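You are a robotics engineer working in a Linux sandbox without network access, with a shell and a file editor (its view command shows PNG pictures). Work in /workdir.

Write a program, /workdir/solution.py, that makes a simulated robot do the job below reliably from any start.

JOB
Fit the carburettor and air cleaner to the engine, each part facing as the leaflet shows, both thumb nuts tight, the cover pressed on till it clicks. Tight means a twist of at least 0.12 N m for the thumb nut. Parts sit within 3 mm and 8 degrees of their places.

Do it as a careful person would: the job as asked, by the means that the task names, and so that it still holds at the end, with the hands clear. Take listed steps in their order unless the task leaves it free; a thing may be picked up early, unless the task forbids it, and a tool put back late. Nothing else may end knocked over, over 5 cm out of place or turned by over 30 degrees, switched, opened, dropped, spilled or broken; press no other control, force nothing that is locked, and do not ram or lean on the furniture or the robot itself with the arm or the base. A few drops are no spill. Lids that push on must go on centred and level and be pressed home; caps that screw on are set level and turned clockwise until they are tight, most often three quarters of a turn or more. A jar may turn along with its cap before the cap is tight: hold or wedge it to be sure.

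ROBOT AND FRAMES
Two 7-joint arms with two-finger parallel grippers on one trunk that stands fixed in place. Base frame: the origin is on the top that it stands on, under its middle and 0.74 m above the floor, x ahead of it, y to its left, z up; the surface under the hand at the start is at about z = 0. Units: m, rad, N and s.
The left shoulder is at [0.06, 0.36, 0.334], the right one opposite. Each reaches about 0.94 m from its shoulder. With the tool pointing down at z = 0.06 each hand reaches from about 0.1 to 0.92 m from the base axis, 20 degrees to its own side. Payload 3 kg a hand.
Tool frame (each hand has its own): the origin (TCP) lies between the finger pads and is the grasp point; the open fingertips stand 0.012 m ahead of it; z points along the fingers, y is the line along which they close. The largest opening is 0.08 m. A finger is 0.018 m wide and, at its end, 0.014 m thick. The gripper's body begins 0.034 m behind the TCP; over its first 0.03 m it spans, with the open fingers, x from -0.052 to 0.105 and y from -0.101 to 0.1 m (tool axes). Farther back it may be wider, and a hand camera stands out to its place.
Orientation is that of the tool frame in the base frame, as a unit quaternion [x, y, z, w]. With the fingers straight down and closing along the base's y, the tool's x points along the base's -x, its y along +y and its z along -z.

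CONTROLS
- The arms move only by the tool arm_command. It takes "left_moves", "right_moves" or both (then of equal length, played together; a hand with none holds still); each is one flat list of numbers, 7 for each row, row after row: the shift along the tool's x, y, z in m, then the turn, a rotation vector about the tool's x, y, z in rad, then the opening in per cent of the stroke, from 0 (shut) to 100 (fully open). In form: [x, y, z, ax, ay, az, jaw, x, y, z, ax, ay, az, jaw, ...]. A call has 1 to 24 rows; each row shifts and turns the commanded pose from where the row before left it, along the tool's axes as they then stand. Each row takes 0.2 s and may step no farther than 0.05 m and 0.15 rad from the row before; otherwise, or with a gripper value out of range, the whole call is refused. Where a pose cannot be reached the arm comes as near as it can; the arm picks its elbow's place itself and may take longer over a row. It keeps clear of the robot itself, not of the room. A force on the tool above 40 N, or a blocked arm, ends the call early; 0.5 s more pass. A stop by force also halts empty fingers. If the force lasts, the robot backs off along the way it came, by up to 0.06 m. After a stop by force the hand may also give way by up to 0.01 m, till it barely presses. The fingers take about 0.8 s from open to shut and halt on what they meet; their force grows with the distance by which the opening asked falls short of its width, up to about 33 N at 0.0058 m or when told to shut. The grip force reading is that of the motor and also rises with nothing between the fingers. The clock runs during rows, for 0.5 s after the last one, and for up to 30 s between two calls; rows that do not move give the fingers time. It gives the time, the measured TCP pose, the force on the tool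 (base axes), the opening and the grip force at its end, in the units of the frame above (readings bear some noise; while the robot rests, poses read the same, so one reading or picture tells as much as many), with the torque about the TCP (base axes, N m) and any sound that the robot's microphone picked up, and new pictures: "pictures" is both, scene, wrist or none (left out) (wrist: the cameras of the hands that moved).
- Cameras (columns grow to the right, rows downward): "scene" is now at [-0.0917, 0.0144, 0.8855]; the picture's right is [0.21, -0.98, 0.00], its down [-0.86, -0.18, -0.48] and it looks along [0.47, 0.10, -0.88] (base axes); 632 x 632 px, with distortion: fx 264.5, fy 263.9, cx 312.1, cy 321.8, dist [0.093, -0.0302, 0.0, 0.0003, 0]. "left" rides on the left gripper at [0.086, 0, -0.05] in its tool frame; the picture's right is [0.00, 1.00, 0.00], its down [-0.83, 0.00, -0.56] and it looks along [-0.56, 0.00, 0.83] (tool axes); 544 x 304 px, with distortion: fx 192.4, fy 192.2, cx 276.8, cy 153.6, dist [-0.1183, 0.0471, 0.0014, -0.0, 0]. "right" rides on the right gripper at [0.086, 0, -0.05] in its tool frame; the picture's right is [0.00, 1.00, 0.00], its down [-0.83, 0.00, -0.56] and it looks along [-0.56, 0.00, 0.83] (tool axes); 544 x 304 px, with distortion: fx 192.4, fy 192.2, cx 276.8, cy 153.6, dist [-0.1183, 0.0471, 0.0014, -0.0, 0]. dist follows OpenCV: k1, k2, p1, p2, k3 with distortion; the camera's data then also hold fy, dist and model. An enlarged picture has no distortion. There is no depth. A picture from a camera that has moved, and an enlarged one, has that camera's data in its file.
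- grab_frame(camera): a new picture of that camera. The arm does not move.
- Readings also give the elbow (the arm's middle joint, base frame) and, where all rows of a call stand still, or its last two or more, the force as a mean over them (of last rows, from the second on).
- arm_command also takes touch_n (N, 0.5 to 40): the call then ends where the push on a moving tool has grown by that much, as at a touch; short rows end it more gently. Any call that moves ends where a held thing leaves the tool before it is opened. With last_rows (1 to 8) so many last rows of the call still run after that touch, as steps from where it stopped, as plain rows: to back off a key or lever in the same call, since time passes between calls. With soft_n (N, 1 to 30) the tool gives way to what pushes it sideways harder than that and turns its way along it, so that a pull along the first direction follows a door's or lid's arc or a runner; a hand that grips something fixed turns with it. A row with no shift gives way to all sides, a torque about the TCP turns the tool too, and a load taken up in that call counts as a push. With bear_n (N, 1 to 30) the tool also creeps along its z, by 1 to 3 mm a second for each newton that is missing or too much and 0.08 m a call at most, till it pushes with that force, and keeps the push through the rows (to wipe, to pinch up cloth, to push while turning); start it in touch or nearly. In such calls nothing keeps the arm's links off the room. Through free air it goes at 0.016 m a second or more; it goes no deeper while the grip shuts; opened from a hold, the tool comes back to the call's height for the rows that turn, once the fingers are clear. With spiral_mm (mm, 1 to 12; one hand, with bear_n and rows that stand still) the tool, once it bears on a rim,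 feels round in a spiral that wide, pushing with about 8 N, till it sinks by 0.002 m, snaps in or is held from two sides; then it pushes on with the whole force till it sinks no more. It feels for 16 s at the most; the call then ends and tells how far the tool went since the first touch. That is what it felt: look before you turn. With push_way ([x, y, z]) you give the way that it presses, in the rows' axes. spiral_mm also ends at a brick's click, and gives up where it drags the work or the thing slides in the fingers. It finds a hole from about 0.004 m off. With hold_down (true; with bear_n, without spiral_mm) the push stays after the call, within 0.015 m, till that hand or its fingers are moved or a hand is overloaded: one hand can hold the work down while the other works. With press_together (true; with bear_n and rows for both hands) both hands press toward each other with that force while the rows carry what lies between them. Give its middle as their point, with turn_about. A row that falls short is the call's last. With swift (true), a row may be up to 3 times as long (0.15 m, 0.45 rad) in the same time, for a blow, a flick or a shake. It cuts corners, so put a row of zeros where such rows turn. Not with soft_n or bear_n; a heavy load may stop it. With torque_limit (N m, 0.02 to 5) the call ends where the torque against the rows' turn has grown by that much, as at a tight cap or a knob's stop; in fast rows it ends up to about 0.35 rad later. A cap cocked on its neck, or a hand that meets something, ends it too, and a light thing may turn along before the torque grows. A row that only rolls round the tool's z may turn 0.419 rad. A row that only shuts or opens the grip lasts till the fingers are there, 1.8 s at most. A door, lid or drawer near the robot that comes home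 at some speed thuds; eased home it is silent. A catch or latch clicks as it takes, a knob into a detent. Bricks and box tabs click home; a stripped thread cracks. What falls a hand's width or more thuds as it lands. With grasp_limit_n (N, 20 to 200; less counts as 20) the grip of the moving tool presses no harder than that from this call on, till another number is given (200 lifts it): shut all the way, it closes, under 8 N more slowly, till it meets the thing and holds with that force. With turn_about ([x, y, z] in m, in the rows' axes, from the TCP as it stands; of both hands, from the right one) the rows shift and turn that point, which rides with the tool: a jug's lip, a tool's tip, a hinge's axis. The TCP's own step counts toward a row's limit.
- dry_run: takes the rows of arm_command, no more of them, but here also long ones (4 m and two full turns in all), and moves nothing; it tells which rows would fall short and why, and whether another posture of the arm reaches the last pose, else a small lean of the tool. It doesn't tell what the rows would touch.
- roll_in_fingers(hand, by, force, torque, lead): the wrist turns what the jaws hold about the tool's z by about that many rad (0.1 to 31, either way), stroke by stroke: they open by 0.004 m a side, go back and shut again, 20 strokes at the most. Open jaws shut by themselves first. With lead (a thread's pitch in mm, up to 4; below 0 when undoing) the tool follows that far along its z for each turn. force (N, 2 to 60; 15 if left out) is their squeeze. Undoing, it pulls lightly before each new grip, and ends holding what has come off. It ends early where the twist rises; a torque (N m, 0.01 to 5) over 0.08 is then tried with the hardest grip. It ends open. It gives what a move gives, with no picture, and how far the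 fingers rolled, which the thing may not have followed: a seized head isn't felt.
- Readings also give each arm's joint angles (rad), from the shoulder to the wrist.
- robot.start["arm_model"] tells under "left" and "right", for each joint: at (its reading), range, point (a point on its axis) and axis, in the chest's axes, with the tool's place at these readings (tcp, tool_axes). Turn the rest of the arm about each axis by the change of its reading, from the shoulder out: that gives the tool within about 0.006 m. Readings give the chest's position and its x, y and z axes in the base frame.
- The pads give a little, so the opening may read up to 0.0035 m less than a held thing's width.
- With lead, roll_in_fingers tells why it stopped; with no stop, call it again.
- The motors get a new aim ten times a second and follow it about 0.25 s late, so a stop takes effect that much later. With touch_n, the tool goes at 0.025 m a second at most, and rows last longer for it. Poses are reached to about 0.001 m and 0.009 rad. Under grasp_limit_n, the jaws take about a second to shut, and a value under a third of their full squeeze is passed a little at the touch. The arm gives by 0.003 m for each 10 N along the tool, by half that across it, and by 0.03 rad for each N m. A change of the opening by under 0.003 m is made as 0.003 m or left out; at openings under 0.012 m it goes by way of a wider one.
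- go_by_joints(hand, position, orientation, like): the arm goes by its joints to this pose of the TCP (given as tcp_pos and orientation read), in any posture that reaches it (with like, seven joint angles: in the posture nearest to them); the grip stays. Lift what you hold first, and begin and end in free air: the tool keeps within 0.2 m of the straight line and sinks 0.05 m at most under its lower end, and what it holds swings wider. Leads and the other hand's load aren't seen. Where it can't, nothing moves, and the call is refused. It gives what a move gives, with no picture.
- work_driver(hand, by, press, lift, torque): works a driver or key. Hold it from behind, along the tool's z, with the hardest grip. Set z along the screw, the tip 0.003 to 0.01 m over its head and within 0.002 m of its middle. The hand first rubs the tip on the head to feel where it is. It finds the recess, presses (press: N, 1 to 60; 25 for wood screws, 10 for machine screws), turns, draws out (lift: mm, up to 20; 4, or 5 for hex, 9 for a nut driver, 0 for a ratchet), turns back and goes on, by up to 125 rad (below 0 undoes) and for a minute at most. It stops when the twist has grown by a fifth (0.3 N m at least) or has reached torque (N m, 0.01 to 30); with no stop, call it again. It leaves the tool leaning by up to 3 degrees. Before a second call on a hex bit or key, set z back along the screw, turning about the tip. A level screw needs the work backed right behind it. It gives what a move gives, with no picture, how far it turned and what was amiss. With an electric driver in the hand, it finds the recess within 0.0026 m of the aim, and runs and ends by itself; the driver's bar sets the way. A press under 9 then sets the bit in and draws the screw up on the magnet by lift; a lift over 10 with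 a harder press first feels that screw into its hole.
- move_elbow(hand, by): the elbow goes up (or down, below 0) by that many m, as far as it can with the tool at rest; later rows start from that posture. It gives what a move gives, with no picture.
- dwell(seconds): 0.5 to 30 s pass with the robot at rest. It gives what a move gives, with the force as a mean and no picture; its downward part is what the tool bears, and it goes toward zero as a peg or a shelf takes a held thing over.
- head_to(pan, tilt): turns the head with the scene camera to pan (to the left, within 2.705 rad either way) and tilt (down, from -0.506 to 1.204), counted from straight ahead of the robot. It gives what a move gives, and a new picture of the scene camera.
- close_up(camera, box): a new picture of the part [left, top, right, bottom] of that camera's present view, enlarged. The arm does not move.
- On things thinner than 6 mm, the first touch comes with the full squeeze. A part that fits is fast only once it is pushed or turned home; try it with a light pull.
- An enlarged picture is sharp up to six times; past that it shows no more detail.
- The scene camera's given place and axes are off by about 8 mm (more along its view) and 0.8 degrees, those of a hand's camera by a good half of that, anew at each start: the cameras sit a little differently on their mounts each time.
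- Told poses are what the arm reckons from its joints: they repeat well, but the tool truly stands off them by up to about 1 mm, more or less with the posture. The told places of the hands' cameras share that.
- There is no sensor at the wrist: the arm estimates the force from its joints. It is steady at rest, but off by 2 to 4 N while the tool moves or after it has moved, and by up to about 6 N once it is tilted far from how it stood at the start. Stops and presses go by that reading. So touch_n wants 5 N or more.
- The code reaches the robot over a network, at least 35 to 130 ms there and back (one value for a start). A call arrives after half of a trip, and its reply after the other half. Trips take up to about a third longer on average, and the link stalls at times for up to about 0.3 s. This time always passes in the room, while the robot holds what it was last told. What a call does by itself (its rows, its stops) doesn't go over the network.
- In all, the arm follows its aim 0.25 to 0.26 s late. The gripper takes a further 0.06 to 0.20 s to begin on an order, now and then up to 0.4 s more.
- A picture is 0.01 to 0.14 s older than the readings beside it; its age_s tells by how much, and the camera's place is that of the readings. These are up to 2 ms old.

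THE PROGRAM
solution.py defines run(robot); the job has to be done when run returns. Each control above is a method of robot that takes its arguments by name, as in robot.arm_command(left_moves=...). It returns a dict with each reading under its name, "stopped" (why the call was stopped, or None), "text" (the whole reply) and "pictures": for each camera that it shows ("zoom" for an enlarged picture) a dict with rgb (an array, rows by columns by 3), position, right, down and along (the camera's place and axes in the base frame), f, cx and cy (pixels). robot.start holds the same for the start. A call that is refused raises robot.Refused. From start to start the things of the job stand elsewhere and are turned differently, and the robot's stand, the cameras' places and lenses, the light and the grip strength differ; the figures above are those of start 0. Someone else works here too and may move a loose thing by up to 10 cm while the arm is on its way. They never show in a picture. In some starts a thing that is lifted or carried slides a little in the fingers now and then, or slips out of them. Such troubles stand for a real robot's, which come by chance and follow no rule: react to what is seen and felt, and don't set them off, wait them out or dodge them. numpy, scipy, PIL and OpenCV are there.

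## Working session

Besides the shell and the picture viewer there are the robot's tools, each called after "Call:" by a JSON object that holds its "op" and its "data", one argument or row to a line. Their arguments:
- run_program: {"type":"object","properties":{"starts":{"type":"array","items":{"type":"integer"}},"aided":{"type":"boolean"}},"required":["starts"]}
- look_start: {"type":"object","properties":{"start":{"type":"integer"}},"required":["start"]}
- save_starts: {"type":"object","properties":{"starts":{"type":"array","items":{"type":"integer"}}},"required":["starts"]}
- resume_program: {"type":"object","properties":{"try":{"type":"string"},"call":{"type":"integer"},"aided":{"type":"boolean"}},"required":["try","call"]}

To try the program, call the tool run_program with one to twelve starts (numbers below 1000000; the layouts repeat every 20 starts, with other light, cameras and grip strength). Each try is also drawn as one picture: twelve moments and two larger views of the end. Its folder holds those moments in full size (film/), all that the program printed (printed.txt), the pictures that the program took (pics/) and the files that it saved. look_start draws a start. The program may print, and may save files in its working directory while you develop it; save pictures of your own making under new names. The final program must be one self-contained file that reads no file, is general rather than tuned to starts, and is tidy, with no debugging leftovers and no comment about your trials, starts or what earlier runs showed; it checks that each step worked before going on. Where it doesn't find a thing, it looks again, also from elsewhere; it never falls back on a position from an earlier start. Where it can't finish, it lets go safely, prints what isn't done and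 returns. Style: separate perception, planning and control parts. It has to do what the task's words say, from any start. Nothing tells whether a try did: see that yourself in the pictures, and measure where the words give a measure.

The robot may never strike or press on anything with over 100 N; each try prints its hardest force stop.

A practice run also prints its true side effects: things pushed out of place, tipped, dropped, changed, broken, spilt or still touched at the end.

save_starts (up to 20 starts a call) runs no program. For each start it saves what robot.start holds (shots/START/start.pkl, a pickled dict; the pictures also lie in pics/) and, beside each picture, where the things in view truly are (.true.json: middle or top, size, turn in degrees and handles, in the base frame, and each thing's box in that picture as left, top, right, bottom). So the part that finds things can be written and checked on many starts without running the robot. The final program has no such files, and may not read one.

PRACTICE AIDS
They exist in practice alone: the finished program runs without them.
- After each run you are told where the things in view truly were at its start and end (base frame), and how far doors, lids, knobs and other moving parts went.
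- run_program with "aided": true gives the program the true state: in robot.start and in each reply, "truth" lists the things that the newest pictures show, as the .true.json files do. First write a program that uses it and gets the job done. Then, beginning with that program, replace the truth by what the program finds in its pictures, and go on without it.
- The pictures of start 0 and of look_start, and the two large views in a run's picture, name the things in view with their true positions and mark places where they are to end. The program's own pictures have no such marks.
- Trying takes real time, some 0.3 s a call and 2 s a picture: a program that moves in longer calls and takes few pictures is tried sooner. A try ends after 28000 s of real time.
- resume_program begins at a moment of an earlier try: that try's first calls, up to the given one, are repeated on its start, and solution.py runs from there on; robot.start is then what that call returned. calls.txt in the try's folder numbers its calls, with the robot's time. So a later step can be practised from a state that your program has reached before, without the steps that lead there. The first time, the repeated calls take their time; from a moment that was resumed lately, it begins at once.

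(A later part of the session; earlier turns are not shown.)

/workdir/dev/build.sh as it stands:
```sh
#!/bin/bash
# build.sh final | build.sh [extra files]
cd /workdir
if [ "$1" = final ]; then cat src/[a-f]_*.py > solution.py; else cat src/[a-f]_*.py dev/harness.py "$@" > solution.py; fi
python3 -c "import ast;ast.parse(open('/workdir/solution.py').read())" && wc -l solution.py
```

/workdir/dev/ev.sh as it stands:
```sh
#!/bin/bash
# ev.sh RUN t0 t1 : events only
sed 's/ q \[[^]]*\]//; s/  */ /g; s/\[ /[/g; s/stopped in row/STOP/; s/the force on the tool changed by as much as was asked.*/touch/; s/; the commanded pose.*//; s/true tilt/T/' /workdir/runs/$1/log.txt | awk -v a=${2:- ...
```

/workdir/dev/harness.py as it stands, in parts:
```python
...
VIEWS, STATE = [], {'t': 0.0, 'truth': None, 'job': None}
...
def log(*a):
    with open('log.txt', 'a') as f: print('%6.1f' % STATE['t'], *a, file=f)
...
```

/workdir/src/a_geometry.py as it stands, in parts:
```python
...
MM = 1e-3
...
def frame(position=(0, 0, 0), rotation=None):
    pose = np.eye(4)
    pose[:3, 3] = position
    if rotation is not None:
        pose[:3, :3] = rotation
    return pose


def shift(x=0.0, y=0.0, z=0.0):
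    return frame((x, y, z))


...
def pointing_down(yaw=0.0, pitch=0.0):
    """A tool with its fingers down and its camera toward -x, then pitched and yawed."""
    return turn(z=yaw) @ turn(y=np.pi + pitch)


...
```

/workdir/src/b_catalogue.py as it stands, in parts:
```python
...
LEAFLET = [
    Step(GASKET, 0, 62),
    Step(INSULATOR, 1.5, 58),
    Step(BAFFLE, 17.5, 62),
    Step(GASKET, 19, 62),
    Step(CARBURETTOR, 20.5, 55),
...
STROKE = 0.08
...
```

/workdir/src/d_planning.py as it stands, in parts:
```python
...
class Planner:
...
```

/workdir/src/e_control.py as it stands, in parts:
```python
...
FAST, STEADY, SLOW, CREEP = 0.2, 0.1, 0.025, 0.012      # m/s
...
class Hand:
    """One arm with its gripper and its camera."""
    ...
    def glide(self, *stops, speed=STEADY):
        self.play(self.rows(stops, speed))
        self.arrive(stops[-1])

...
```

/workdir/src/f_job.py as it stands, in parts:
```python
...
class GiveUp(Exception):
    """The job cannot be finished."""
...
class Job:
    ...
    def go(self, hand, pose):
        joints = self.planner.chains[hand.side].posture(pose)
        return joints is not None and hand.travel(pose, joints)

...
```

```bash
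cd /workdir && awk '/===== filter cover/{p=1} p' runs/021_start82/log.txt | sed 's/  */ /g' | cut -c1-520 | sed -n 14,26p; echo; awk '/===== filter cover/{p=1} p' runs/021_start95/log.txt | sed 's/  */ /g' | grep -E "PLAN|short|heard" | cut -c1-330; echo;  awk '/===== filter cover/{p=1} p' runs/021_start98/log.txt | sed 's/  */ /g' | grep -E "PLAN|short|heard|touch_n| v[0-9]" | cut -c1-330 | tail -14;  awk '/===== filter cover/{p=1} p' runs/021_start88/log.txt | sed 's/  */ /g' | grep -E "PLAN|short|heard|touch_n" | cut -c1-330
```

```text
 543.9 #385 l arm 2 {'grasp_limit_n': 200} p [ 251.5 -319.7 67.2] F [-0.7 -0.6 3. ] w 35.0 g 39 q [ 0.9 0.8 0.4 1.6 -0.1 0.6 2. ] stops so far: 1, the hardest at 40 N
 545.0 #386 l arm 1 p [ 252. -319.7 78.5] F [0.2 0.4 0.6] w 35.0 g 39 q [ 0.9 0.8 0.5 1.6 -0.2 0.6 2.1] stops so far: 1, the hardest at 40 N
 545.7 #387 l arm 7 p [ 253.8 -316.9 90.6] F [-0.2 0.3 0.9] w 35.0 g 39 q [ 0.9 0.8 0.5 1.7 -0.2 0.6 2.1] left hand out of reach, approached as far as the arm can: row 1 (row 1: the arm would meet the other arm; short by 0.022 m and 0.0 rad) | stops so far: 1, the hardest at 40 N
 545.7 PRINT filter cover: the arm fell short
 546.7 #388 l arm 2 p [ 254. -316.9 90.6] F [-0.2 0.4 0.9] w 35.0 g 39 q [ 0.9 0.8 0.5 1.7 -0.2 0.6 2.1] stops so far: 1, the hardest at 40 N
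 547.5 #389 l arm 3 p [ 254. -316.9 90.6] F [-0.3 0.4 0.8] w 35.0 g 39 q [ 0.9 0.8 0.5 1.7 -0.2 0.6 2.1] left hand out of reach, approached as far as the arm can: row 1 (row 1: the arm would meet the other arm; short by 0.019 m and 0.0 rad) | stops so far: 1, the hardest at 40 N
 547.5 PRINT filter cover: the arm fell short
 548.5 #390 l arm 2 p [ 254. -316.9 90.6] F [-0.3 0.4 0.8] w 35.0 g 39 q [ 0.9 0.8 0.5 1.7 -0.2 0.6 2.1] stops so far: 1, the hardest at 40 N
 549.2 #391 l arm 3 p [ 254. -316.9 90.6] F [-0.2 0.4 0.9] w 35.0 g 39 q [ 0.9 0.8 0.5 1.7 -0.2 0.6 2.1] left hand out of reach, approached as far as the arm can: row 1 (row 1: the arm would meet the other arm; short by 0.019 m and 0.0 rad) | stops so far: 1, the hardest at 40 N
 549.2 PRINT filter cover: the arm fell short
 550.2 #392 l arm 2 p [ 253.9 -316.9 90.6] F [-0.3 0.5 0.9] w 35.0 g 39 q [ 0.9 0.8 0.5 1.7 -0.2 0.6 2.1] stops so far: 1, the hardest at 40 N
 551.0 #393 l arm 3 p [ 254. -316.9 90.6] F [-0.3 0.3 0.8] w 35.0 g 39 q [ 0.9 0.8 0.5 1.7 -0.2 0.6 2.1] left hand out of reach, approached as far as the arm can: row 1 (row 1: the arm would meet the other arm; short by 0.019 m and 0.0 rad) | stops so far: 1, the hardest at 40 N
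 551.0 PRINT filter cover: the arm fell short

 533.4 PLAN filter cover right angle 0 relpitch 32 tilt 27 cost 2.53 [ 1.4 -0.8 -1.1 2.4 -0.6 1.7 0.2]
 544.3 #387 r arm 5 {'touch_n': 7.0} p [ 246.1 -364.1 80.1] F [-0.5 0. -1.5] w 51.0 g 0 q [ 1.1 -0.4 -1.3 3. -0.8 0.9 0.2] right hand out of reach, approached as far as the arm can: row 2 (row 2: the arm would meet the robot's body; short by 0.004 m and 0.0 rad)
 544.3 PRINT filter cover: the arm fell short
 548.1 PLAN filter cover right angle 0 relpitch 32 tilt 27 cost 3.54 [ 1.4 -0.8 -1.1 2.4 -0.6 1.7 0.2]
 557.9 #397 r arm 5 {'touch_n': 7.0} p [ 246.8 -364.3 80. ] F [-0.8 0.3 -1.2] w 51.0 g 0 q [ 1.1 -0.4 -1.3 3. -0.8 0.9 0.2] right hand out of reach, approached as far as the arm can: row 2 (row 2: the arm would meet the robot's body; short by 0.004 m and 0.0 rad)
 557.9 PRINT filter cover: the arm fell short
 561.1 PLAN filter cover right angle 0 relpitch 32 tilt 27 cost 4.55 [ 1.4 -0.8 -1.1 2.4 -0.6 1.7 0.2]
 570.0 #407 r arm 4 {'touch_n': 7.0} p [ 248.3 -363.9 83.1] F [-1.4 -0.8 -2.5] w 51.0 g 0 q [ 1.1 -0.4 -1.3 3. -0.8 0.9 0.2] right hand out of reach, approached as far as the arm can: row 1 (row 1: the arm would meet the robot's body; short by 0.005 m and 0.0 rad)
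 570.0 PRINT filter cover: the arm fell short
 573.1 PLAN filter cover right angle 0 relpitch 32 tilt 27 cost 5.55 [ 1.4 -0.8 -1.1 2.4 -0.6 1.7 0.2]
 582.1 #417 r arm 4 {'touch_n': 7.0} p [ 246.3 -363.4 80.8] F [-1.3 -0.3 0. ] w 51.0 g 0 q [ 1.1 -0.4 -1.3 3. -0.8 0.9 0.2] right hand out of reach, approached as far as the arm can: row 2 (row 2: the arm would meet the robot's body; short by 0.005 m and 0.0 rad)
 582.1 PRINT filter cover: the arm fell short
 585.4 PLAN filter cover right angle 0 relpitch 32 tilt 27 cost 6.54 [ 1.4 -0.8 -1.1 2.4 -0.6 1.7 0.2]
 594.2 #427 r arm 4 {'touch_n': 7.0} p [ 247.1 -363. 81.3] F [-1. -0.8 -0.4] w 51.0 g 0 q [ 1.1 -0.4 -1.3 3. -0.8 0.9 0.2] right hand out of reach, approached as far as the arm can: row 1 (row 1: the arm would meet the robot's body; short by 0.003 m and 0.0 rad)
 594.2 PRINT filter cover: the arm fell short
 597.5 PLAN filter cover right angle 0 relpitch 32 tilt 27 cost 7.55 [ 1.4 -0.8 -1.1 2.4 -0.6 1.7 0.2]
 606.4 #437 r arm 4 {'touch_n': 7.0} p [ 246.6 -363.4 81.1] F [-2.8 0.7 0. ] w 51.0 g 0 q [ 1.1 -0.4 -1.3 3. -0.8 0.9 0.2] right hand out of reach, approached as far as the arm can: row 1 (row 1: the arm would meet the robot's body; short by 0.003 m and 0.0 rad)
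 606.4 PRINT filter cover: the arm fell short
 609.6 PLAN filter cover right angle 0 relpitch 32 tilt 27 cost 8.55 [ 1.4 -0.8 -1.1 2.4 -0.6 1.7 0.2]
 618.7 #447 r arm 5 {'touch_n': 7.0} p [ 246.4 -363.7 79.2] F [-1.5 0.1 -0.7] w 51.0 g 0 q [ 1.1 -0.4 -1.3 3. -0.8 0.9 0.1] right hand out of reach, approached as far as the arm can: row 2 (row 2: the arm would meet the robot's body; short by 0.004 m and 0.0 rad)
 618.7 PRINT filter cover: the arm fell short
 622.0 PLAN filter cover right angle 0 relpitch 32 tilt 27 cost 9.55 [ 1.4 -0.8 -1.1 2.4 -0.6 1.7 0.2]
 631.1 #457 r arm 4 {'touch_n': 7.0} p [ 247. -363.2 80.6] F [-2. -0.3 0.4] w 51.0 g 0 q [ 1.1 -0.4 -1.3 3. -0.8 0.9 0.1] right hand out of reach, approached as far as the arm can: row 2 (row 2: the arm would meet the robot's body; short by 0.005 m and 0.0 rad)
 631.1 PRINT filter cover: the arm fell short
 634.3 PLAN filter cover right angle 0 relpitch 32 tilt 27 cost 10.55 [ 1.4 -0.8 -1.1 2.4 -0.6 1.7 0.2]
 643.4 #467 r arm 5 {'touch_n': 7.0} p [ 247.1 -363.5 81.3] F [ 0.8 -1.2 0.4] w 51.0 g 0 q [ 1.1 -0.4 -1.3 3. -0.8 0.9 0.1] right hand out of reach, approached as far as the arm can: row 2 (row 2: the arm would meet the robot's body; short by 0.004 m and 0.0 rad)
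 643.4 PRINT filter cover: the arm fell short
 646.7 PLAN filter cover right angle 0 relpitch 32 tilt 27 cost 11.55 [ 1.4 -0.8 -1.1 2.4 -0.6 1.7 0.2]
 656.1 #477 r arm 5 {'touch_n': 7.0} p [ 246.7 -363.2 80.2] F [-0.3 0. -1. ] w 51.0 g 0 q [ 1.1 -0.4 -1.3 3. -0.8 0.9 0.1] right hand out of reach, approached as far as the arm can: row 2 (row 2: the arm would meet the robot's body; short by 0.004 m and 0.0 rad)
 656.1 PRINT filter cover: the arm fell short
 659.3 PLAN filter cover right angle 0 relpitch 32 tilt 35 cost 2.56 [ 1.3 1. -2. 2.4 0.9 2. -0.2]
 689.8 #500 r arm 11 {'touch_n': 38.0} p [376.8 55.4 211.6] F [-2.3 -2.2 0.7] w 34.2 g 40 q [ 1. 0.4 0. 1.8 -0.2 1.5 -0.3] heard: snap | stops so far: 1, the hardest at 43 N | stopped in row 10 (right hand): the force on the tool passed its limit at 43 N (the readings are from after the stop); the commanded pose is now the measu

 538.5 v125 pick track filter cover sup 0.98 col 0.77 [ 242.2 -339.7 34.3] tilt 6.5 yaw -4.7 ERR [ 0.2 0.3 -0.7] true tilt 7 yaw -19.0
 538.5 v125 <genexpr> refine filter cover sup 0.98 col 0.77 [ 242.3 -339.8 34.5] tilt 6.5 yaw -4.5 ERR [ 0.3 0.2 -0.5] true tilt 7 yaw -19.0
 538.5 v125 <genexpr> refine filter cover sup 0.98 col 0.77 [ 242.3 -339.8 34.5] tilt 6.5 yaw -4.3 ERR [ 0.3 0.2 -0.5] true tilt 7 yaw -19.0
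 538.5 v125 pick settle filter cover sup 0.98 col 0.77 [ 242.3 -339.8 34.5] tilt 6.5 yaw -4.5 ERR [ 0.3 0.2 -0.5] true tilt 7 yaw -19.0
 541.2 #393 l arm 5 {'touch_n': 7.0} p [ 241.7 -338.8 64.8] F [1.2 1. 1.3] w 50.9 g 0 q [0.9 0.8 0.4 1.7 0.2 0.4 2. ] 
 550.9 v126 sight_load match filter cover sup 0.93 col 0.56 [401. -47.1 274.5] tilt 0.3 yaw -134.3 ERR [ 0. -0.1 -0.5] true tilt 0 yaw -150.0
 550.9 v127 sight_engine match engine sup 0.68 col 0.69 [375.3 49.2 97.9] tilt 0.0 yaw -89.8 ERR [ 0.3 -0.8 -0.1] true tilt 0 yaw -90.0
 553.4 v128 sight_load match filter cover sup 0.93 col 0.59 [375.4 49.2 226.6] tilt 0.2 yaw -136.3 ERR [ 0.4 -0.8 -0.4] true tilt 0 yaw -152.0
 553.4 v128 sight_load refine filter cover sup 0.93 col 0.59 [375.4 49.2 226.6] tilt 0.2 yaw -136.3 ERR [ 0.4 -0.8 -0.4] true tilt 0 yaw -152.0
 556.1 #404 l arm 6 {'touch_n': 11.0} p [375.6 46.6 239.2] F [-1. -1.2 -2.5] w 35.2 g 36 q [ 0.9 0.1 -0. 2.2 -0.2 1.4 -0.4] 
 558.1 #405 l arm 6 {'touch_n': 11.0} p [375.8 46.1 215.4] F [0.6 0.3 0.2] w 35.2 g 36 q [ 0.9 0.1 -0. 2.2 -0.2 1.3 -0.3] stopped in row 6 (left hand): the force on the tool changed by as much as was asked; the commanded pose now lies on the row's line, as far along as the tool got
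 560.4 #406 l arm 11 {'touch_n': 38.0} p [376.3 45.5 212. ] F [0. 0.2 0.9] w 35.2 g 36 q [ 0.9 0.2 -0. 2.2 -0.2 1.3 -0.3] heard: snap | stopped in row 9 (left hand): the force on the tool changed by as much as was asked; the commanded pose now lies on the row's line, as far along as the tool got
 564.1 v129 <genexpr> refine filter cover sup 0.96 col 0.97 [375.2 49.9 184.5] tilt 0.1 yaw -90.1 ERR [ 0.2 -0.1 -0.5] true tilt 0 yaw -151.0
 564.1 v129 <genexpr> refine filter cover sup 0.96 col 0.97 [375.2 49.9 184.5] tilt 0.1 yaw -90.1 ERR [ 0.2 -0.1 -0.5] true tilt 0 yaw -151.0
 677.2 PLAN filter cover left angle 0 relpitch 22 tilt 14 cost 2.48 [ 1.4 0.5 -0.4 1.4 0.5 1.2 1.6]
 692.0 #515 l arm 12 {'touch_n': 11.0} p [ 259.4 -320.5 91.2] F [ 0.2 -0.9 -1.1] w 51.2 g 0 q [ 0.8 0.9 0.6 1.6 -0.3 0.7 2. ] 
 694.9 #518 l arm 5 {'touch_n': 7.0} p [ 254.8 -323.6 66.6] F [ 0.4 -2. -0.8] w 51.2 g 0 q [ 0.9 0.9 0.4 1.6 -0.2 0.7 2. ] 
 708.6 #529 l arm 6 {'touch_n': 11.0} p [377.5 48. 237.8] F [ 0.5 0.1 -3.6] w 34.7 g 45 q [ 0.8 0. 0. 2.2 -0.1 1.2 -0.2] 
 710.7 #530 l arm 6 {'touch_n': 11.0} p [377.3 48.1 215.4] F [-1.5 0.4 -0.4] w 34.7 g 45 q [ 0.8 0.1 0. 2.3 -0.1 1.2 -0.2] stopped in row 6 (left hand): the force on the tool changed by as much as was asked; the commanded pose now lies on the row's line, as far along as the tool got
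 713.1 #531 l arm 11 {'touch_n': 38.0} p [377.4 47.4 210.9] F [-1.3 0.8 -0.1] w 34.7 g 44 q [ 0.8 0.1 0. 2.3 -0.1 1.2 -0.2] heard: snap | stopped in row 9 (left hand): the force on the tool changed by as much as was asked; the commanded pose now lies on the row's line, as far along as the tool got
```

```bash
cd /workdir && cat > dev/x6.py <<'E'
# experiment: cover only; why the way up is refused
LEAFLET[:] = LEAFLET[-1:]
def dry(hand, stops, tag):
    rows = np.array(hand.rows(stops, FAST)[:24]); rows[:, 6] *= 100 / STROKE
    r = hand.robot.r.dry_run(**{hand.side + '_moves': rows.ravel().tolist()})
    log('TRY', tag, r['text'][:230].replace('\n', ' | '))
_transfers = Planner.transfers
Planner.transfers = lambda self, part, errand: (f for f in _transfers(self, part, errand) if f.side == 'left')
_shut = Hand.shut
def shut(self, force):
    job = STATE['job']
    dry(self, job.way_out[::1], 'empty way_out')
    _shut(self, force)
Hand.shut = shut
_withdraw = Job.withdraw
def withdraw(self):
    if sys._getframe(1).f_code.co_name != 'pick': return _withdraw(self)
    hand = self.hand
    dry(hand, self.way_out, 'held way_out')
    hand.glide(self.way_out[0])
    dry(hand, self.way_out[1:], 'lifted way_out')
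    try: _withdraw(self)
    except Setback as e:
        log('STUCK', e)
        for k in range(2):
            for d in [(0, 0, 40), (20, 0, 40), (40, 0, 20), (40, 0, 0), (0, 20, 40), (0, 40, 20), (0, -20, 40), (20, 20, 20), (0,0,-10)]:
                dry(hand, [frame(np.array(d) * MM) @ hand.aim], str(d))
            dry(hand, self.way_out[1:], 'way_out')
            if k == 0:
                self.go(self.hands['right'], shift(-0.1, -0.75, 0.38) @ pointing_down(-1.95))
    raise GiveUp('test over')
Job.withdraw = withdraw
Job.stand_down = lambda self: None
E
dev/build.sh dev/x6.py; W=200 dev/ev.sh 021_start81 | awk '/===== filter base/{p=1} /===== thumb/{p=0} p'
```

```text
1942 solution.py
 206.2 ===== filter base cpu 10.6 real 382
 206.2 PLAN filter base right angle 0 relpitch 0 tilt 0 cost 0.64 [0.5 -0.3 0. 2.5 0. 1. -1. ]
 215.1 v65 pick track filter base sup 0.92 col 0.71 [436.8 -145. 16.9] tilt 0.0 yaw 90.0 ERR [-0.2 0. -0.1] T 0 yaw -90.0
 218.3 v66 pick track filter base sup 0.86 col 0.89 [436.8 -144.7 17. ] tilt 0.8 yaw 90.3 ERR [-0.2 0.3 -0. ] T 0 yaw -90.0
 218.3 v66 pick settle filter base sup 0.80 col 0.88 [436.8 -144.9 17. ] tilt 0.0 yaw 90.0 ERR [-0.2 0.1 0. ] T 0 yaw -90.0
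 221.2 #182 r arm 5 {'touch_n': 7.0} p [436.6 -145. 26.1] F [-0.9 0. -0.2] w 75.9 g 0 STOP 5 (right hand): touch
 227.6 v67 sight_load match filter base sup 0.70 col 0.97 [373.9 148.7 236.5] tilt 0.4 yaw 90.5 ERR [-0.1 0.7 0.5] T 0 yaw -90.0
 227.6 v67 sight_load match filter base sup 0.70 col 0.97 [373.9 148.7 236.5] tilt 0.4 yaw 90.5 ERR [-0.1 0.7 0.5] T 0 yaw -90.0
 227.6 v67 sight_load refine filter base sup 0.68 col 0.97 [374. 148.5 236.6] tilt 0.2 yaw 90.2 ERR [-0. 0.5 0.6] T 0 yaw -90.0
 227.6 v68 sight_engine match engine sup 0.54 col 0.87 [375. 50.7 99.3] tilt 0.0 yaw -89.0 ERR [-0. 0.7 1.3] T 0 yaw -90.0
 235.0 #193 r arm 6 {'touch_n': 7.0} p [454.1 -130.6 26.1] F [-0.2 -0.5 -1.3] w 69.0 g 42 STOP 6 (right hand): touch
 244.2 v70 find_engine identify engine sup 0.85 col 0.93 [374.1 58.6 98.9] tilt 10.4 yaw -89.1 ERR [-0.9 8.6 0.9] T 0 yaw -90.0
 244.2 PRINT filter base: the engine was not where it had been
 244.2 PLAN filter base right angle 0 relpitch 0 tilt 0 cost 0.78 [0.5 -0.2 0. 2.4 0. 1. -1. ]
 249.4 v72 pick track filter base sup 0.89 col 0.72 [453.9 -130. 16.9] tilt 0.0 yaw 89.7 ERR [-0.1 0. -0.1] T 0 yaw -90.0
 252.4 v73 pick track filter base sup 0.51 col 0.93 [452.3 -155.1 0.7] tilt 24.2 yaw 170.9 ERR [12.3 37.9 -16.3] T 0 yaw -90.0
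 252.4 PRINT filter base: it is no longer where it was
 258.5 v75 seek identify filter base sup 0.98 col 0.89 [439.7 -192.6 18.8] tilt 0.0 yaw 89.4 ERR [-0.3 0.4 1.8] T 0 yaw -90.0
 258.5 PLAN filter base right angle 0 relpitch 0 tilt 0 cost 0.57 [0.4 -0.4 0. 2.5 0. 1. -1.2]
 263.8 v76 pick track filter base sup 0.88 col 0.82 [440.1 -192.5 16.9] tilt 0.0 yaw 89.7 ERR [0.1 0.5 -0.1] T 0 yaw -90.0
 267.1 v77 pick track filter base sup 0.87 col 0.89 [440.5 -192.5 16.9] tilt 0.6 yaw 89.3 ERR [0.5 0.5 -0.1] T 0 yaw -90.0
 267.1 v77 pick settle filter base sup 0.87 col 0.89 [440.3 -192.6 16.9] tilt 0.6 yaw 89.6 ERR [0.3 0.4 -0.1] T 0 yaw -90.0
 270.3 #220 r arm 6 {'touch_n': 7.0} p [439.8 -193. 26.3] F [0.7 -0.1 -0.1] w 75.9 g 0 STOP 6 (right hand): touch
 277.5 v78 sight_load match filter base sup 0.70 col 0.98 [372.9 157.5 235.6] tilt 0.6 yaw 90.9 ERR [-0.1 0.5 -0.4] T 1 yaw -89.0
 277.5 v78 sight_load match filter base sup 0.70 col 0.98 [372.9 157.5 235.6] tilt 0.6 yaw 90.9 ERR [-0.1 0.5 -0.4] T 1 yaw -89.0
 277.5 v78 sight_load refine filter base sup 0.70 col 0.98 [372.8 156.6 236.2] tilt 0.5 yaw 90.8 ERR [-0.2 -0.4 0.2] T 1 yaw -89.0
 277.5 v79 sight_engine match engine sup 0.49 col 0.56 [374.4 57.5 98. ] tilt 0.0 yaw -88.4 ERR [-0.6 7.5 -0. ] T 0 yaw -90.0
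 286.2 #231 r arm 6 {'touch_n': 7.0} p [454.6 -130.4 26.4] F [0. -1.5 -0.3] w 69.0 g 42 STOP 6 (right hand): touch
 295.4 v81 find_engine identify engine sup 0.86 col 0.93 [374.6 58.5 97.2] tilt 10.6 yaw -89.1 ERR [-0.4 8.5 -0.8] T 0 yaw -90.0
 295.4 PRINT filter base: the engine was not where it had been
 295.4 PLAN filter base right angle 0 relpitch 0 tilt 0 cost 0.78 [0.5 -0.2 0. 2.4 0. 1. -1. ]
 300.7 v83 pick track filter base sup 0.91 col 0.76 [453.7 -130.1 16.9] tilt 0.0 yaw 89.7 ERR [-0.3 -0.1 -0.1] T 0 yaw -90.0
 303.9 v84 pick track filter base sup 0.84 col 0.89 [453.8 -129.7 16.8] tilt 0.7 yaw 89.9 ERR [-0.2 0.3 -0.2] T 0 yaw -90.0
 303.9 v84 pick settle filter base sup 0.81 col 0.88 [453.8 -129.9 17. ] tilt 0.0 yaw 89.7 ERR [-0.2 0.1 0. ] T 0 yaw -90.0
 307.1 #247 r arm 5 {'touch_n': 7.0} p [453.8 -130.3 26.3] F [0.5 0. 1.4] w 75.9 g 0 STOP 5 (right hand): touch
 313.5 v85 sight_load match filter base sup 0.73 col 0.98 [372.4 157.1 236.4] tilt 0.2 yaw 91.1 ERR [0.4 0.1 0.4] T 0 yaw -89.0
 313.5 v85 sight_load match filter base sup 0.73 col 0.98 [372.4 157.1 236.4] tilt 0.2 yaw 91.1 ERR [0.4 0.1 0.4] T 0 yaw -89.0
 313.5 v85 sight_load refine filter base sup 0.72 col 0.98 [372.3 157. 236.5] tilt 0.3 yaw 90.9 ERR [0.3 0. 0.5] T 0 yaw -89.0
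 313.5 v86 sight_engine match engine sup 0.45 col 0.56 [374.3 57.1 97.4] tilt 0.0 yaw -88.3 ERR [-0.7 7.1 -0.6] T 0 yaw -90.0
 320.9 #258 r arm 6 {'touch_n': 7.0} p [454.1 -130.4 25.9] F [0.4 0.1 0.5] w 69.0 g 42 STOP 6 (right hand): touch
 330.3 v88 find_engine identify engine sup 0.85 col 0.32 [376.2 50.5 97.8] tilt 1.8 yaw 90.0 ERR [1.2 0.5 -0.2] T 0 yaw -90.0
 330.3 PRINT filter base: the engine was not where it had been
 330.3 PLAN filter base right angle 0 relpitch 0 tilt 0 cost 0.78 [0.5 -0.2 0. 2.4 0. 1. -1. ]
 335.4 v90 pick track filter base sup 0.90 col 0.75 [454.1 -129.9 16.5] tilt 0.0 yaw 90.0 ERR [0.1 0.1 -0.5] T 0 yaw -90.0
 338.4 v91 pick track filter base sup 0.86 col 0.90 [454.5 -130.1 17. ] tilt 0.8 yaw 89.7 ERR [0.5 -0.1 -0. ] T 0 yaw -90.0
 338.4 v91 pick settle filter base sup 0.81 col 0.89 [454.2 -130.1 16.9] tilt 0.0 yaw 90.1 ERR [0.2 -0.1 -0.1] T 0 yaw -90.0
 341.8 #274 r arm 5 {'touch_n': 7.0} p [453.5 -130.5 26.1] F [0. -0.2 0. ] w 75.9 g 0 STOP 5 (right hand): touch
 348.9 v92 sight_load match filter base sup 0.73 col 0.96 [376.4 147.7 236.5] tilt 0.0 yaw 90.3 ERR [-0.6 0.7 -0.5] T 0 yaw -90.0
 348.9 v92 sight_load match filter base sup 0.73 col 0.96 [376.4 147.7 236.5] tilt 0.0 yaw 90.3 ERR [-0.6 0.7 -0.5] T 0 yaw -90.0
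 348.9 v92 sight_load refine filter base sup 0.72 col 0.96 [376.4 147.6 236.6] tilt 0.0 yaw 90.1 ERR [-0.6 0.6 -0.4] T 0 yaw -90.0
 348.9 v93 sight_engine match engine sup 0.64 col 0.91 [375.1 49.9 97.4] tilt 0.0 yaw -89.1 ERR [0.1 -0.1 -0.6] T 0 yaw -90.0
 352.4 v94 sight_load match filter base sup 0.71 col 0.96 [375.2 50.2 186.9] tilt 0.1 yaw 91.1 ERR [-0.8 0.2 -0.1] T 0 yaw -89.0
 352.4 v94 sight_load match filter base sup 0.71 col 0.96 [375.2 50.2 186.9] tilt 0.1 yaw 91.1 ERR [-0.8 0.2 -0.1] T 0 yaw -89.0
 352.4 v94 sight_load refine filter base sup 0.73 col 0.96 [375.3 50.2 186.9] tilt 0.1 yaw 90.7 ERR [-0.7 0.2 -0.1] T 0 yaw -89.0
 355.5 #285 r arm 6 {'touch_n': 11.0} p [375.6 50.3 183.5] F [-0.3 -1.4 2. ] w 69.0 g 42 STOP 6 (right hand): touch
 356.6 v95 sight_load match filter base sup 0.76 col 0.95 [375.5 50.6 179.5] tilt 0.3 yaw 89.8 ERR [-0.5 0.6 -0.5] T 0 yaw -90.0
 356.6 v95 sight_load match filter base sup 0.76 col 0.95 [375.5 50.6 179.5] tilt 0.3 yaw 89.8 ERR [-0.5 0.6 -0.5] T 0 yaw -90.0
 356.6 v95 sight_load refine filter base sup 0.77 col 0.95 [375.4 50.6 179.6] tilt 0.1 yaw 90.0 ERR [-0.6 0.6 -0.4] T 0 yaw -90.0
 359.4 #289 r arm 6 {'touch_n': 11.0} p [375.7 51.1 184.1] F [-0.8 -1.4 1. ] w 69.0 g 42 STOP 6 (right hand): touch
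 360.5 v96 sight_load match filter base sup 0.70 col 0.98 [375.3 51.5 180. ] tilt 0.2 yaw 90.5 ERR [-0.7 0.5 -0. ] T 0 yaw -89.0
 360.5 v96 sight_load match filter base sup 0.70 col 0.98 [375.3 51.5 180. ] tilt 0.2 yaw 90.5 ERR [-0.7 0.5 -0. ] T 0 yaw -89.0
 360.5 v96 sight_load refine filter base sup 0.71 col 0.98 [375.3 51.5 179.9] tilt 0.3 yaw 90.5 ERR [-0.7 0.5 -0.1] T 0 yaw -89.0
```

Call:
{"op": "run_program", "data": {
  "starts": [82,88,98],
  "aided": true
}}

```text
start 82: the program ran to its end; ended at 57 s after 45 calls; force stops 0; side effects: ca cover is still touched; picture: runs/022_start82/film.png
truly, at the start (base frame, m): intake gasket middle [0.29, 0.225, 0.02], turned -90.0 degrees; insulator block middle [0.217, 0.388, 0.015], turned 115.0 degrees; baffle plate middle [0.299, 0.415, 0.031], turned -90.0 degrees; intake gasket middle [0.37, 0.225, 0.02], turned -90.0 degrees; new carburettor middle [0.428, 0.365, 0.027], turned 95.0 degrees; filter base middle [0.437, -0.145, 0.017], turned -90.0 degrees; pleated element middle [0.462, -0.328, 0.026], turned 109.0 degrees; pre-filter sleeve middle [0.233, -0.131, 0.025], turned 93.0 degrees; thumb nut middle [0.286, 0.106, 0.019], turned -172.0 degrees; thumb nut middle [0.229, -0.039, 0.019], turned -91.0 degrees; filter cover middle [0.254, -0.317, 0.037], turned 65.0 degrees; intake leaflet middle [0.648, 0.048, 0.133], turned -92.0 degrees; short engine middle [0.375, 0.055, 0.09], turned -90.0 degrees; intake kit board middle [0.375, 0.05, 0.01], turned -90.0 degrees
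truly, at the end (base frame, m): intake gasket middle [0.29, 0.225, 0.02], turned -90.0 degrees; insulator block middle [0.217, 0.388, 0.015], turned 115.0 degrees; baffle plate middle [0.299, 0.415, 0.031], turned -90.0 degrees; intake gasket middle [0.37, 0.225, 0.02], turned -90.0 degrees; new carburettor middle [0.428, 0.365, 0.027], turned 95.0 degrees; filter base middle [0.437, -0.145, 0.017], turned -90.0 degrees; pleated element middle [0.462, -0.328, 0.026], turned 109.0 degrees; pre-filter sleeve middle [0.233, -0.131, 0.025], turned 93.0 degrees; thumb nut middle [0.286, 0.106, 0.019], turned -172.0 degrees; thumb nut middle [0.229, -0.039, 0.019], turned -91.0 degrees; filter cover middle [0.331, -0.285, 0.269], turned 64.0 degrees; short engine middle [0.375, 0.055, 0.09], turned -90.0 degrees
Stopped: test over. Not fitted: filter cover.

start 88: the program ran to its end; ended at 61 s after 45 calls; force stops 0; side effects: ca cover is still touched; picture: runs/022_start88/film.png
truly, at the start (base frame, m): intake gasket middle [0.29, 0.225, 0.02], turned -90.0 degrees; insulator block middle [0.212, 0.394, 0.015], turned 47.0 degrees; baffle plate middle [0.299, 0.415, 0.031], turned -90.0 degrees; intake gasket middle [0.37, 0.225, 0.02], turned -90.0 degrees; new carburettor middle [0.475, 0.379, 0.027], turned 83.0 degrees; filter base middle [0.437, -0.145, 0.017], turned -90.0 degrees; pleated element middle [0.509, -0.349, 0.024], turned 54.0 degrees; pre-filter sleeve middle [0.288, -0.14, 0.025], turned -90.0 degrees; thumb nut middle [0.41, 0.362, 0.019], turned -158.0 degrees; thumb nut middle [0.208, 0.064, 0.009], turned 29.0 degrees; filter cover middle [0.257, -0.322, 0.037], turned 150.0 degrees; intake leaflet middle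 [0.641, 0.075, 0.133], turned -91.0 degrees; short engine middle [0.375, 0.055, 0.09], turned -90.0 degrees; intake kit board middle [0.375, 0.05, 0.01], turned -90.0 degrees; towel middle [0.338, 0.604, 0.022], its own corners [[0.307, 0.686, 0.003], [0.23, 0.609, 0.008], [0.449, 0.548, 0.003], [0.395, 0.674, 0.021]], 25% lying open
truly, at the end (base frame, m): intake gasket middle [0.29, 0.225, 0.02], turned -90.0 degrees; insulator block middle [0.212, 0.394, 0.015], turned 47.0 degrees; baffle plate middle [0.299, 0.415, 0.031], turned -90.0 degrees; intake gasket middle [0.37, 0.225, 0.02], turned -90.0 degrees; new carburettor middle [0.475, 0.379, 0.027], turned 83.0 degrees; filter base middle [0.437, -0.145, 0.017], turned -90.0 degrees; pleated element middle [0.509, -0.349, 0.024], turned 54.0 degrees; pre-filter sleeve middle [0.288, -0.14, 0.025], turned -90.0 degrees; thumb nut middle [0.41, 0.362, 0.019], turned -157.0 degrees; thumb nut middle [0.208, 0.064, 0.009], turned 29.0 degrees; filter cover middle [0.334, -0.295, 0.27], turned 150.0 degrees; short engine middle [0.375, 0.055, 0.09], turned -90.0 degrees
Stopped: test over. Not fitted: filter cover.

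start 98: the program ran to its end; ended at 58 s after 45 calls; force stops 0; side effects: ca cover is still touched; picture: runs/022_start98/film.png
truly, at the start (base frame, m): intake gasket middle [0.29, 0.225, 0.02], turned -90.0 degrees; insulator block middle [0.216, 0.177, 0.015], turned -107.0 degrees; baffle plate middle [0.299, 0.415, 0.031], turned -90.0 degrees; intake gasket middle [0.37, 0.225, 0.02], turned -90.0 degrees; new carburettor middle [0.46, 0.28, 0.027], turned -33.0 degrees; filter base middle [0.437, -0.145, 0.017], turned -90.0 degrees; pleated element middle [0.532, -0.318, 0.025], turned -80.0 degrees; pre-filter sleeve middle [0.288, -0.14, 0.025], turned -90.0 degrees; thumb nut middle [0.28, 0.132, 0.019], turned -107.0 degrees; thumb nut middle [0.274, 0.044, 0.019], turned 93.0 degrees; filter cover middle [0.242, -0.34, 0.035], turned -19.0 degrees; intake leaflet middle [0.647, 0.031, 0.133], turned -90.0 degrees
truly, at the end (base frame, m): intake gasket middle [0.29, 0.225, 0.02], turned -90.0 degrees; insulator block middle [0.216, 0.177, 0.015], turned -107.0 degrees; baffle plate middle [0.299, 0.415, 0.031], turned -90.0 degrees; intake gasket middle [0.37, 0.225, 0.02], turned -90.0 degrees; new carburettor middle [0.46, 0.28, 0.027], turned -33.0 degrees; filter base middle [0.437, -0.145, 0.017], turned -90.0 degrees; pleated element middle [0.532, -0.318, 0.025], turned -80.0 degrees; pre-filter sleeve middle [0.288, -0.14, 0.025], turned -90.0 degrees; thumb nut middle [0.28, 0.132, 0.019], turned -108.0 degrees; thumb nut middle [0.274, 0.044, 0.019], turned 93.0 degrees; filter cover middle [0.331, -0.29, 0.27], turned -20.0 degrees; short engine middle [0.375, 0.055, 0.09], turned -90.0 degrees
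Stopped: test over. Not fitted: filter cover.
```

```bash
cd /workdir && for s in 82 88 98; do echo == $s; awk '/===== filter cover/{p=1} p' runs/022_start$s/log.txt | sed 's/  */ /g' | grep -v " v[0-9]" | cut -c1-300 | tail -14; done; head -c 1500 runs/021_start82/calls.txt; grep -n "^38[0-9]" runs/021_start82/calls.txt | cut -c1-300
```

```text
== 82
 44.2 #31 l go_ 0 p [ 329.2 -286.9 300.4] F [-0.5 -1.2 1.7] w 80.2 g 0 q [1.1 0.5 0. 1.5 0.4 1.2 1.5] 
 45.8 #33 l arm 5 p [ 282.1 -299. 140.5] F [ 0.1 -1. 1.9] w 50.9 g 0 q [1.1 0.7 0. 1.7 0.5 0.8 1.4] 
 49.1 #35 l arm 11 {'touch_n': 11.0} p [ 261.9 -312.3 91.5] F [0.1 0.3 0.4] w 50.9 g 0 q [1. 0.8 0.2 1.6 0.4 0.7 1.5] 
 50.3 #37 l arm 2 p [ 260.2 -313.9 86.1] F [0.8 1.1 1.7] w 50.9 g 0 q [1. 0.8 0.2 1.6 0.4 0.7 1.5] 
 51.6 #38 l arm 4 {'touch_n': 7.0} p [ 252.8 -317.6 67.9] F [ 0.6 -1. 1.9] w 50.9 g 0 q [1. 0.8 0.3 1.6 0.4 0.7 1.5] 
 51.6 TRY empty way_out every row is in reach
 53.1 #39 l arm 2 {'grasp_limit_n': 200} p [ 252.8 -317.6 68.1] F [ 0.8 -0.8 2.6] w 34.2 g 39 q [1. 0.8 0.3 1.6 0.4 0.7 1.5] 
 53.1 TRY held way_out every row is in reach
 54.2 #40 l arm 1 p [ 252.9 -318.1 80. ] F [-0.4 -1.2 -0.5] w 34.2 g 39 q [0.9 0.8 0.3 1.6 0.3 0.7 1.6] 
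 54.2 TRY lifted way_out every row is in reach
 55.0 #41 l arm 1 p [ 252.9 -318. 80.5] F [-0.2 -1.1 -0.6] w 34.2 g 39 q [0.9 0.8 0.3 1.6 0.3 0.7 1.6] 
 57.0 #42 l arm 7 p [ 329.8 -286.7 299.8] F [-0.2 -0.5 -1. ] w 34.2 g 39 q [0.8 0.5 0.3 1.5 0.3 1.1 1.6] 
 57.0 PRINT Stopped: test over. Not fitted: filter cover.
 57.0 END cpu 3.4 real 59
== 88
 46.3 #31 l go_ 0 p [ 332.7 -296.7 299.7] F [ 0.2 -0.2 -0.2] w 80.0 g 0 q [ 1.4 0.5 -0.3 1.4 0.4 1.2 1.6] 
 49.2 #33 l arm 5 p [ 271.4 -310.9 144.3] F [-0.5 -0.7 0.6] w 51.0 g 0 q [ 0.8 0.7 0.5 1.6 -0.1 0.8 1.9] 
 52.4 #35 l arm 12 {'touch_n': 11.0} p [ 259.1 -319.5 91.1] F [-0.3 -0.8 -0.8] w 51.0 g 0 q [ 0.8 0.9 0.5 1.6 -0.3 0.7 2. ] 
 53.6 #37 l arm 2 p [ 257.9 -320.2 85.9] F [-0.3 -1.1 -0.7] w 51.0 g 0 q [ 0.8 0.9 0.5 1.6 -0.3 0.7 2. ] 
 55.2 #38 l arm 4 {'touch_n': 7.0} p [ 254.5 -323.3 66.6] F [-0.5 -1.3 -0.4] w 51.0 g 0 q [ 0.9 0.9 0.4 1.6 -0.1 0.7 2. ] 
 55.2 TRY empty way_out every row is in reach
 57.0 #39 l arm 2 {'grasp_limit_n': 200} p [ 254.3 -323.3 66.6] F [-0.5 -1.3 -0.5] w 34.8 g 45 q [ 0.9 0.9 0.4 1.6 -0.1 0.7 2. ] 
 57.0 TRY held way_out every row is in reach
 58.2 #40 l arm 1 p [ 254.1 -322.6 78.2] F [-0.7 -0.4 -1.3] w 34.8 g 45 q [ 0.8 0.9 0.5 1.6 -0.2 0.7 2. ] 
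 58.2 TRY lifted way_out every row is in reach
 59.1 #41 l arm 1 p [ 254.3 -322.9 78.6] F [-0.7 -0.3 -1.2] w 34.8 g 45 q [ 0.8 0.9 0.5 1.6 -0.2 0.7 2. ] 
 61.4 #42 l arm 7 p [ 332. -295.9 299.7] F [-0.3 -0.1 -1.7] w 34.8 g 45 q [ 0.7 0.6 0.6 1.5 -0.1 1.1 1.9] 
 61.4 PRINT Stopped: test over. Not fitted: filter cover.
 61.4 END cpu 3.5 real 61
== 98
 44.4 #31 l go_ 0 p [ 330.6 -289.6 300. ] F [0.5 1.6 0. ] w 80.0 g 0 q [ 1.4 0.4 -0.3 1.7 0.6 0.9 1.7] 
 47.1 #33 l arm 5 p [ 260.7 -307.7 137.9] F [-0.8 0.9 0. ] w 50.9 g 0 q [0.9 0.6 0.4 1.8 0.3 0.5 1.9] 
 50.2 #35 l arm 12 {'touch_n': 11.0} p [ 247.7 -329.7 87.7] F [-1.5 0.6 1.2] w 50.9 g 0 q [0.9 0.8 0.4 1.8 0.1 0.4 2. ] 
 51.4 #37 l arm 2 p [ 246.6 -331.6 82.3] F [-1.1 1. 1.5] w 50.9 g 0 q [0.9 0.8 0.4 1.7 0.1 0.4 2. ] 
 52.7 #38 l arm 4 {'touch_n': 7.0} p [ 243. -338.9 64.7] F [-1.7 0.3 1.2] w 50.9 g 0 q [1. 0.8 0.4 1.7 0.2 0.4 1.9] 
 52.7 TRY empty way_out every row is in reach
 54.0 #39 l arm 2 {'grasp_limit_n': 200} p [ 242.3 -339.1 64.6] F [-1.9 0.2 0.9] w 35.2 g 36 q [1. 0.8 0.4 1.7 0.2 0.4 1.9] 
 54.0 TRY held way_out every row is in reach
 55.1 #40 l arm 1 p [ 241.9 -339.2 76.3] F [-1. 0.8 -1.7] w 35.2 g 37 q [0.9 0.8 0.4 1.7 0.1 0.4 2. ] 
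 55.1 TRY lifted way_out every row is in reach
 55.9 #41 l arm 1 p [ 242. -339.3 76.3] F [-1. 0.7 -1.7] w 35.2 g 36 q [0.9 0.8 0.4 1.7 0.1 0.4 2. ] 
 57.9 #42 l arm 7 p [ 330.9 -289.1 300. ] F [-0.3 0.4 -1. ] w 35.2 g 35 q [0.8 0.4 0.4 1.7 0.3 0.8 1.9] 
 57.9 PRINT Stopped: test over. Not fitted: filter cover.
 57.9 END cpu 3.6 real 58
1 2.2 s go_by_joints
2 3.6 s go_by_joints
3 3.6 s close_up
4 6.0 s go_by_joints
5 6.1 s close_up
6 6.3 s close_up
7 8.1 s go_by_joints
8 8.2 s close_up
9 11.7 s go_by_joints
10 11.8 s close_up
11 14.5 s go_by_joints
12 14.6 s close_up
13 18.0 s go_by_joints
14 18.1 s close_up
15 21.1 s go_by_joints
16 21.2 s close_up
17 23.2 s go_by_joints
18 23.2 s close_up
19 23.4 s close_up
20 23.6 s close_up
21 23.8 s close_up
22 23.9 s close_up
23 24.1 s close_up
24 24.4 s close_up
25 24.7 s close_up
26 25.0 s close_up
27 25.3 s close_up
28 25.6 s close_up
29 25.9 s close_up
30 26.3 s close_up
31 26.5 s close_up
32 29.4 s go_by_joints
33 33.0 s go_by_joints
34 33.0 s close_up
35 35.8 s go_by_joints
36 35.9 s close_up
37 38.6 s go_by_joints
38 38.7 s close_up
39 42.2 s go_by_joints
40 42.3 s close_up
41 45.3 s go_by_joints
42 45.4 s close_up
43 47.5 s go_by_joints
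44 47.5 s close_up
45 47.6 s close_up
46 47.9 s close_up
47 48.2 s close_up
48 48.6 s close_up
49 48.8 s close_up
50 48.9 s close_up
51 51.8 s go_by_joints
52 51.9 s dry_run
53 53.4 s arm_command
54 53.5 s close_up
55 56.3 s arm_command
56 56.4 s close_up
57 57.3 s arm_command
58 58.7 s arm_command
59 60.4 s arm_command
60 61.2 s arm_command
61 63.3 s arm_command
62 65.0 s go_by_joints
63 65.1 s dry_run
64 65.2 s close_up
65 65.3 s close_up
66 66.7 s arm_command
67 66.8 s close_up
68 67.6 s arm_command
69 69.4 s arm_command
70 72.4 s arm_command
71 73.5 s arm_command
72 75.3 s arm_command
73 76.1 s arm_command
74 76.2 s close_up380:380 536.9 s close_up
381:381 540.0 s arm_command
382:382 540.0 s close_up
383:383 541.1 s arm_command
384:384 542.5 s arm_command
385:385 543.9 s arm_command
386:386 545.0 s arm_command
387:387 545.7 s arm_command
388:388 546.7 s arm_command
389:389 547.5 s arm_command
```

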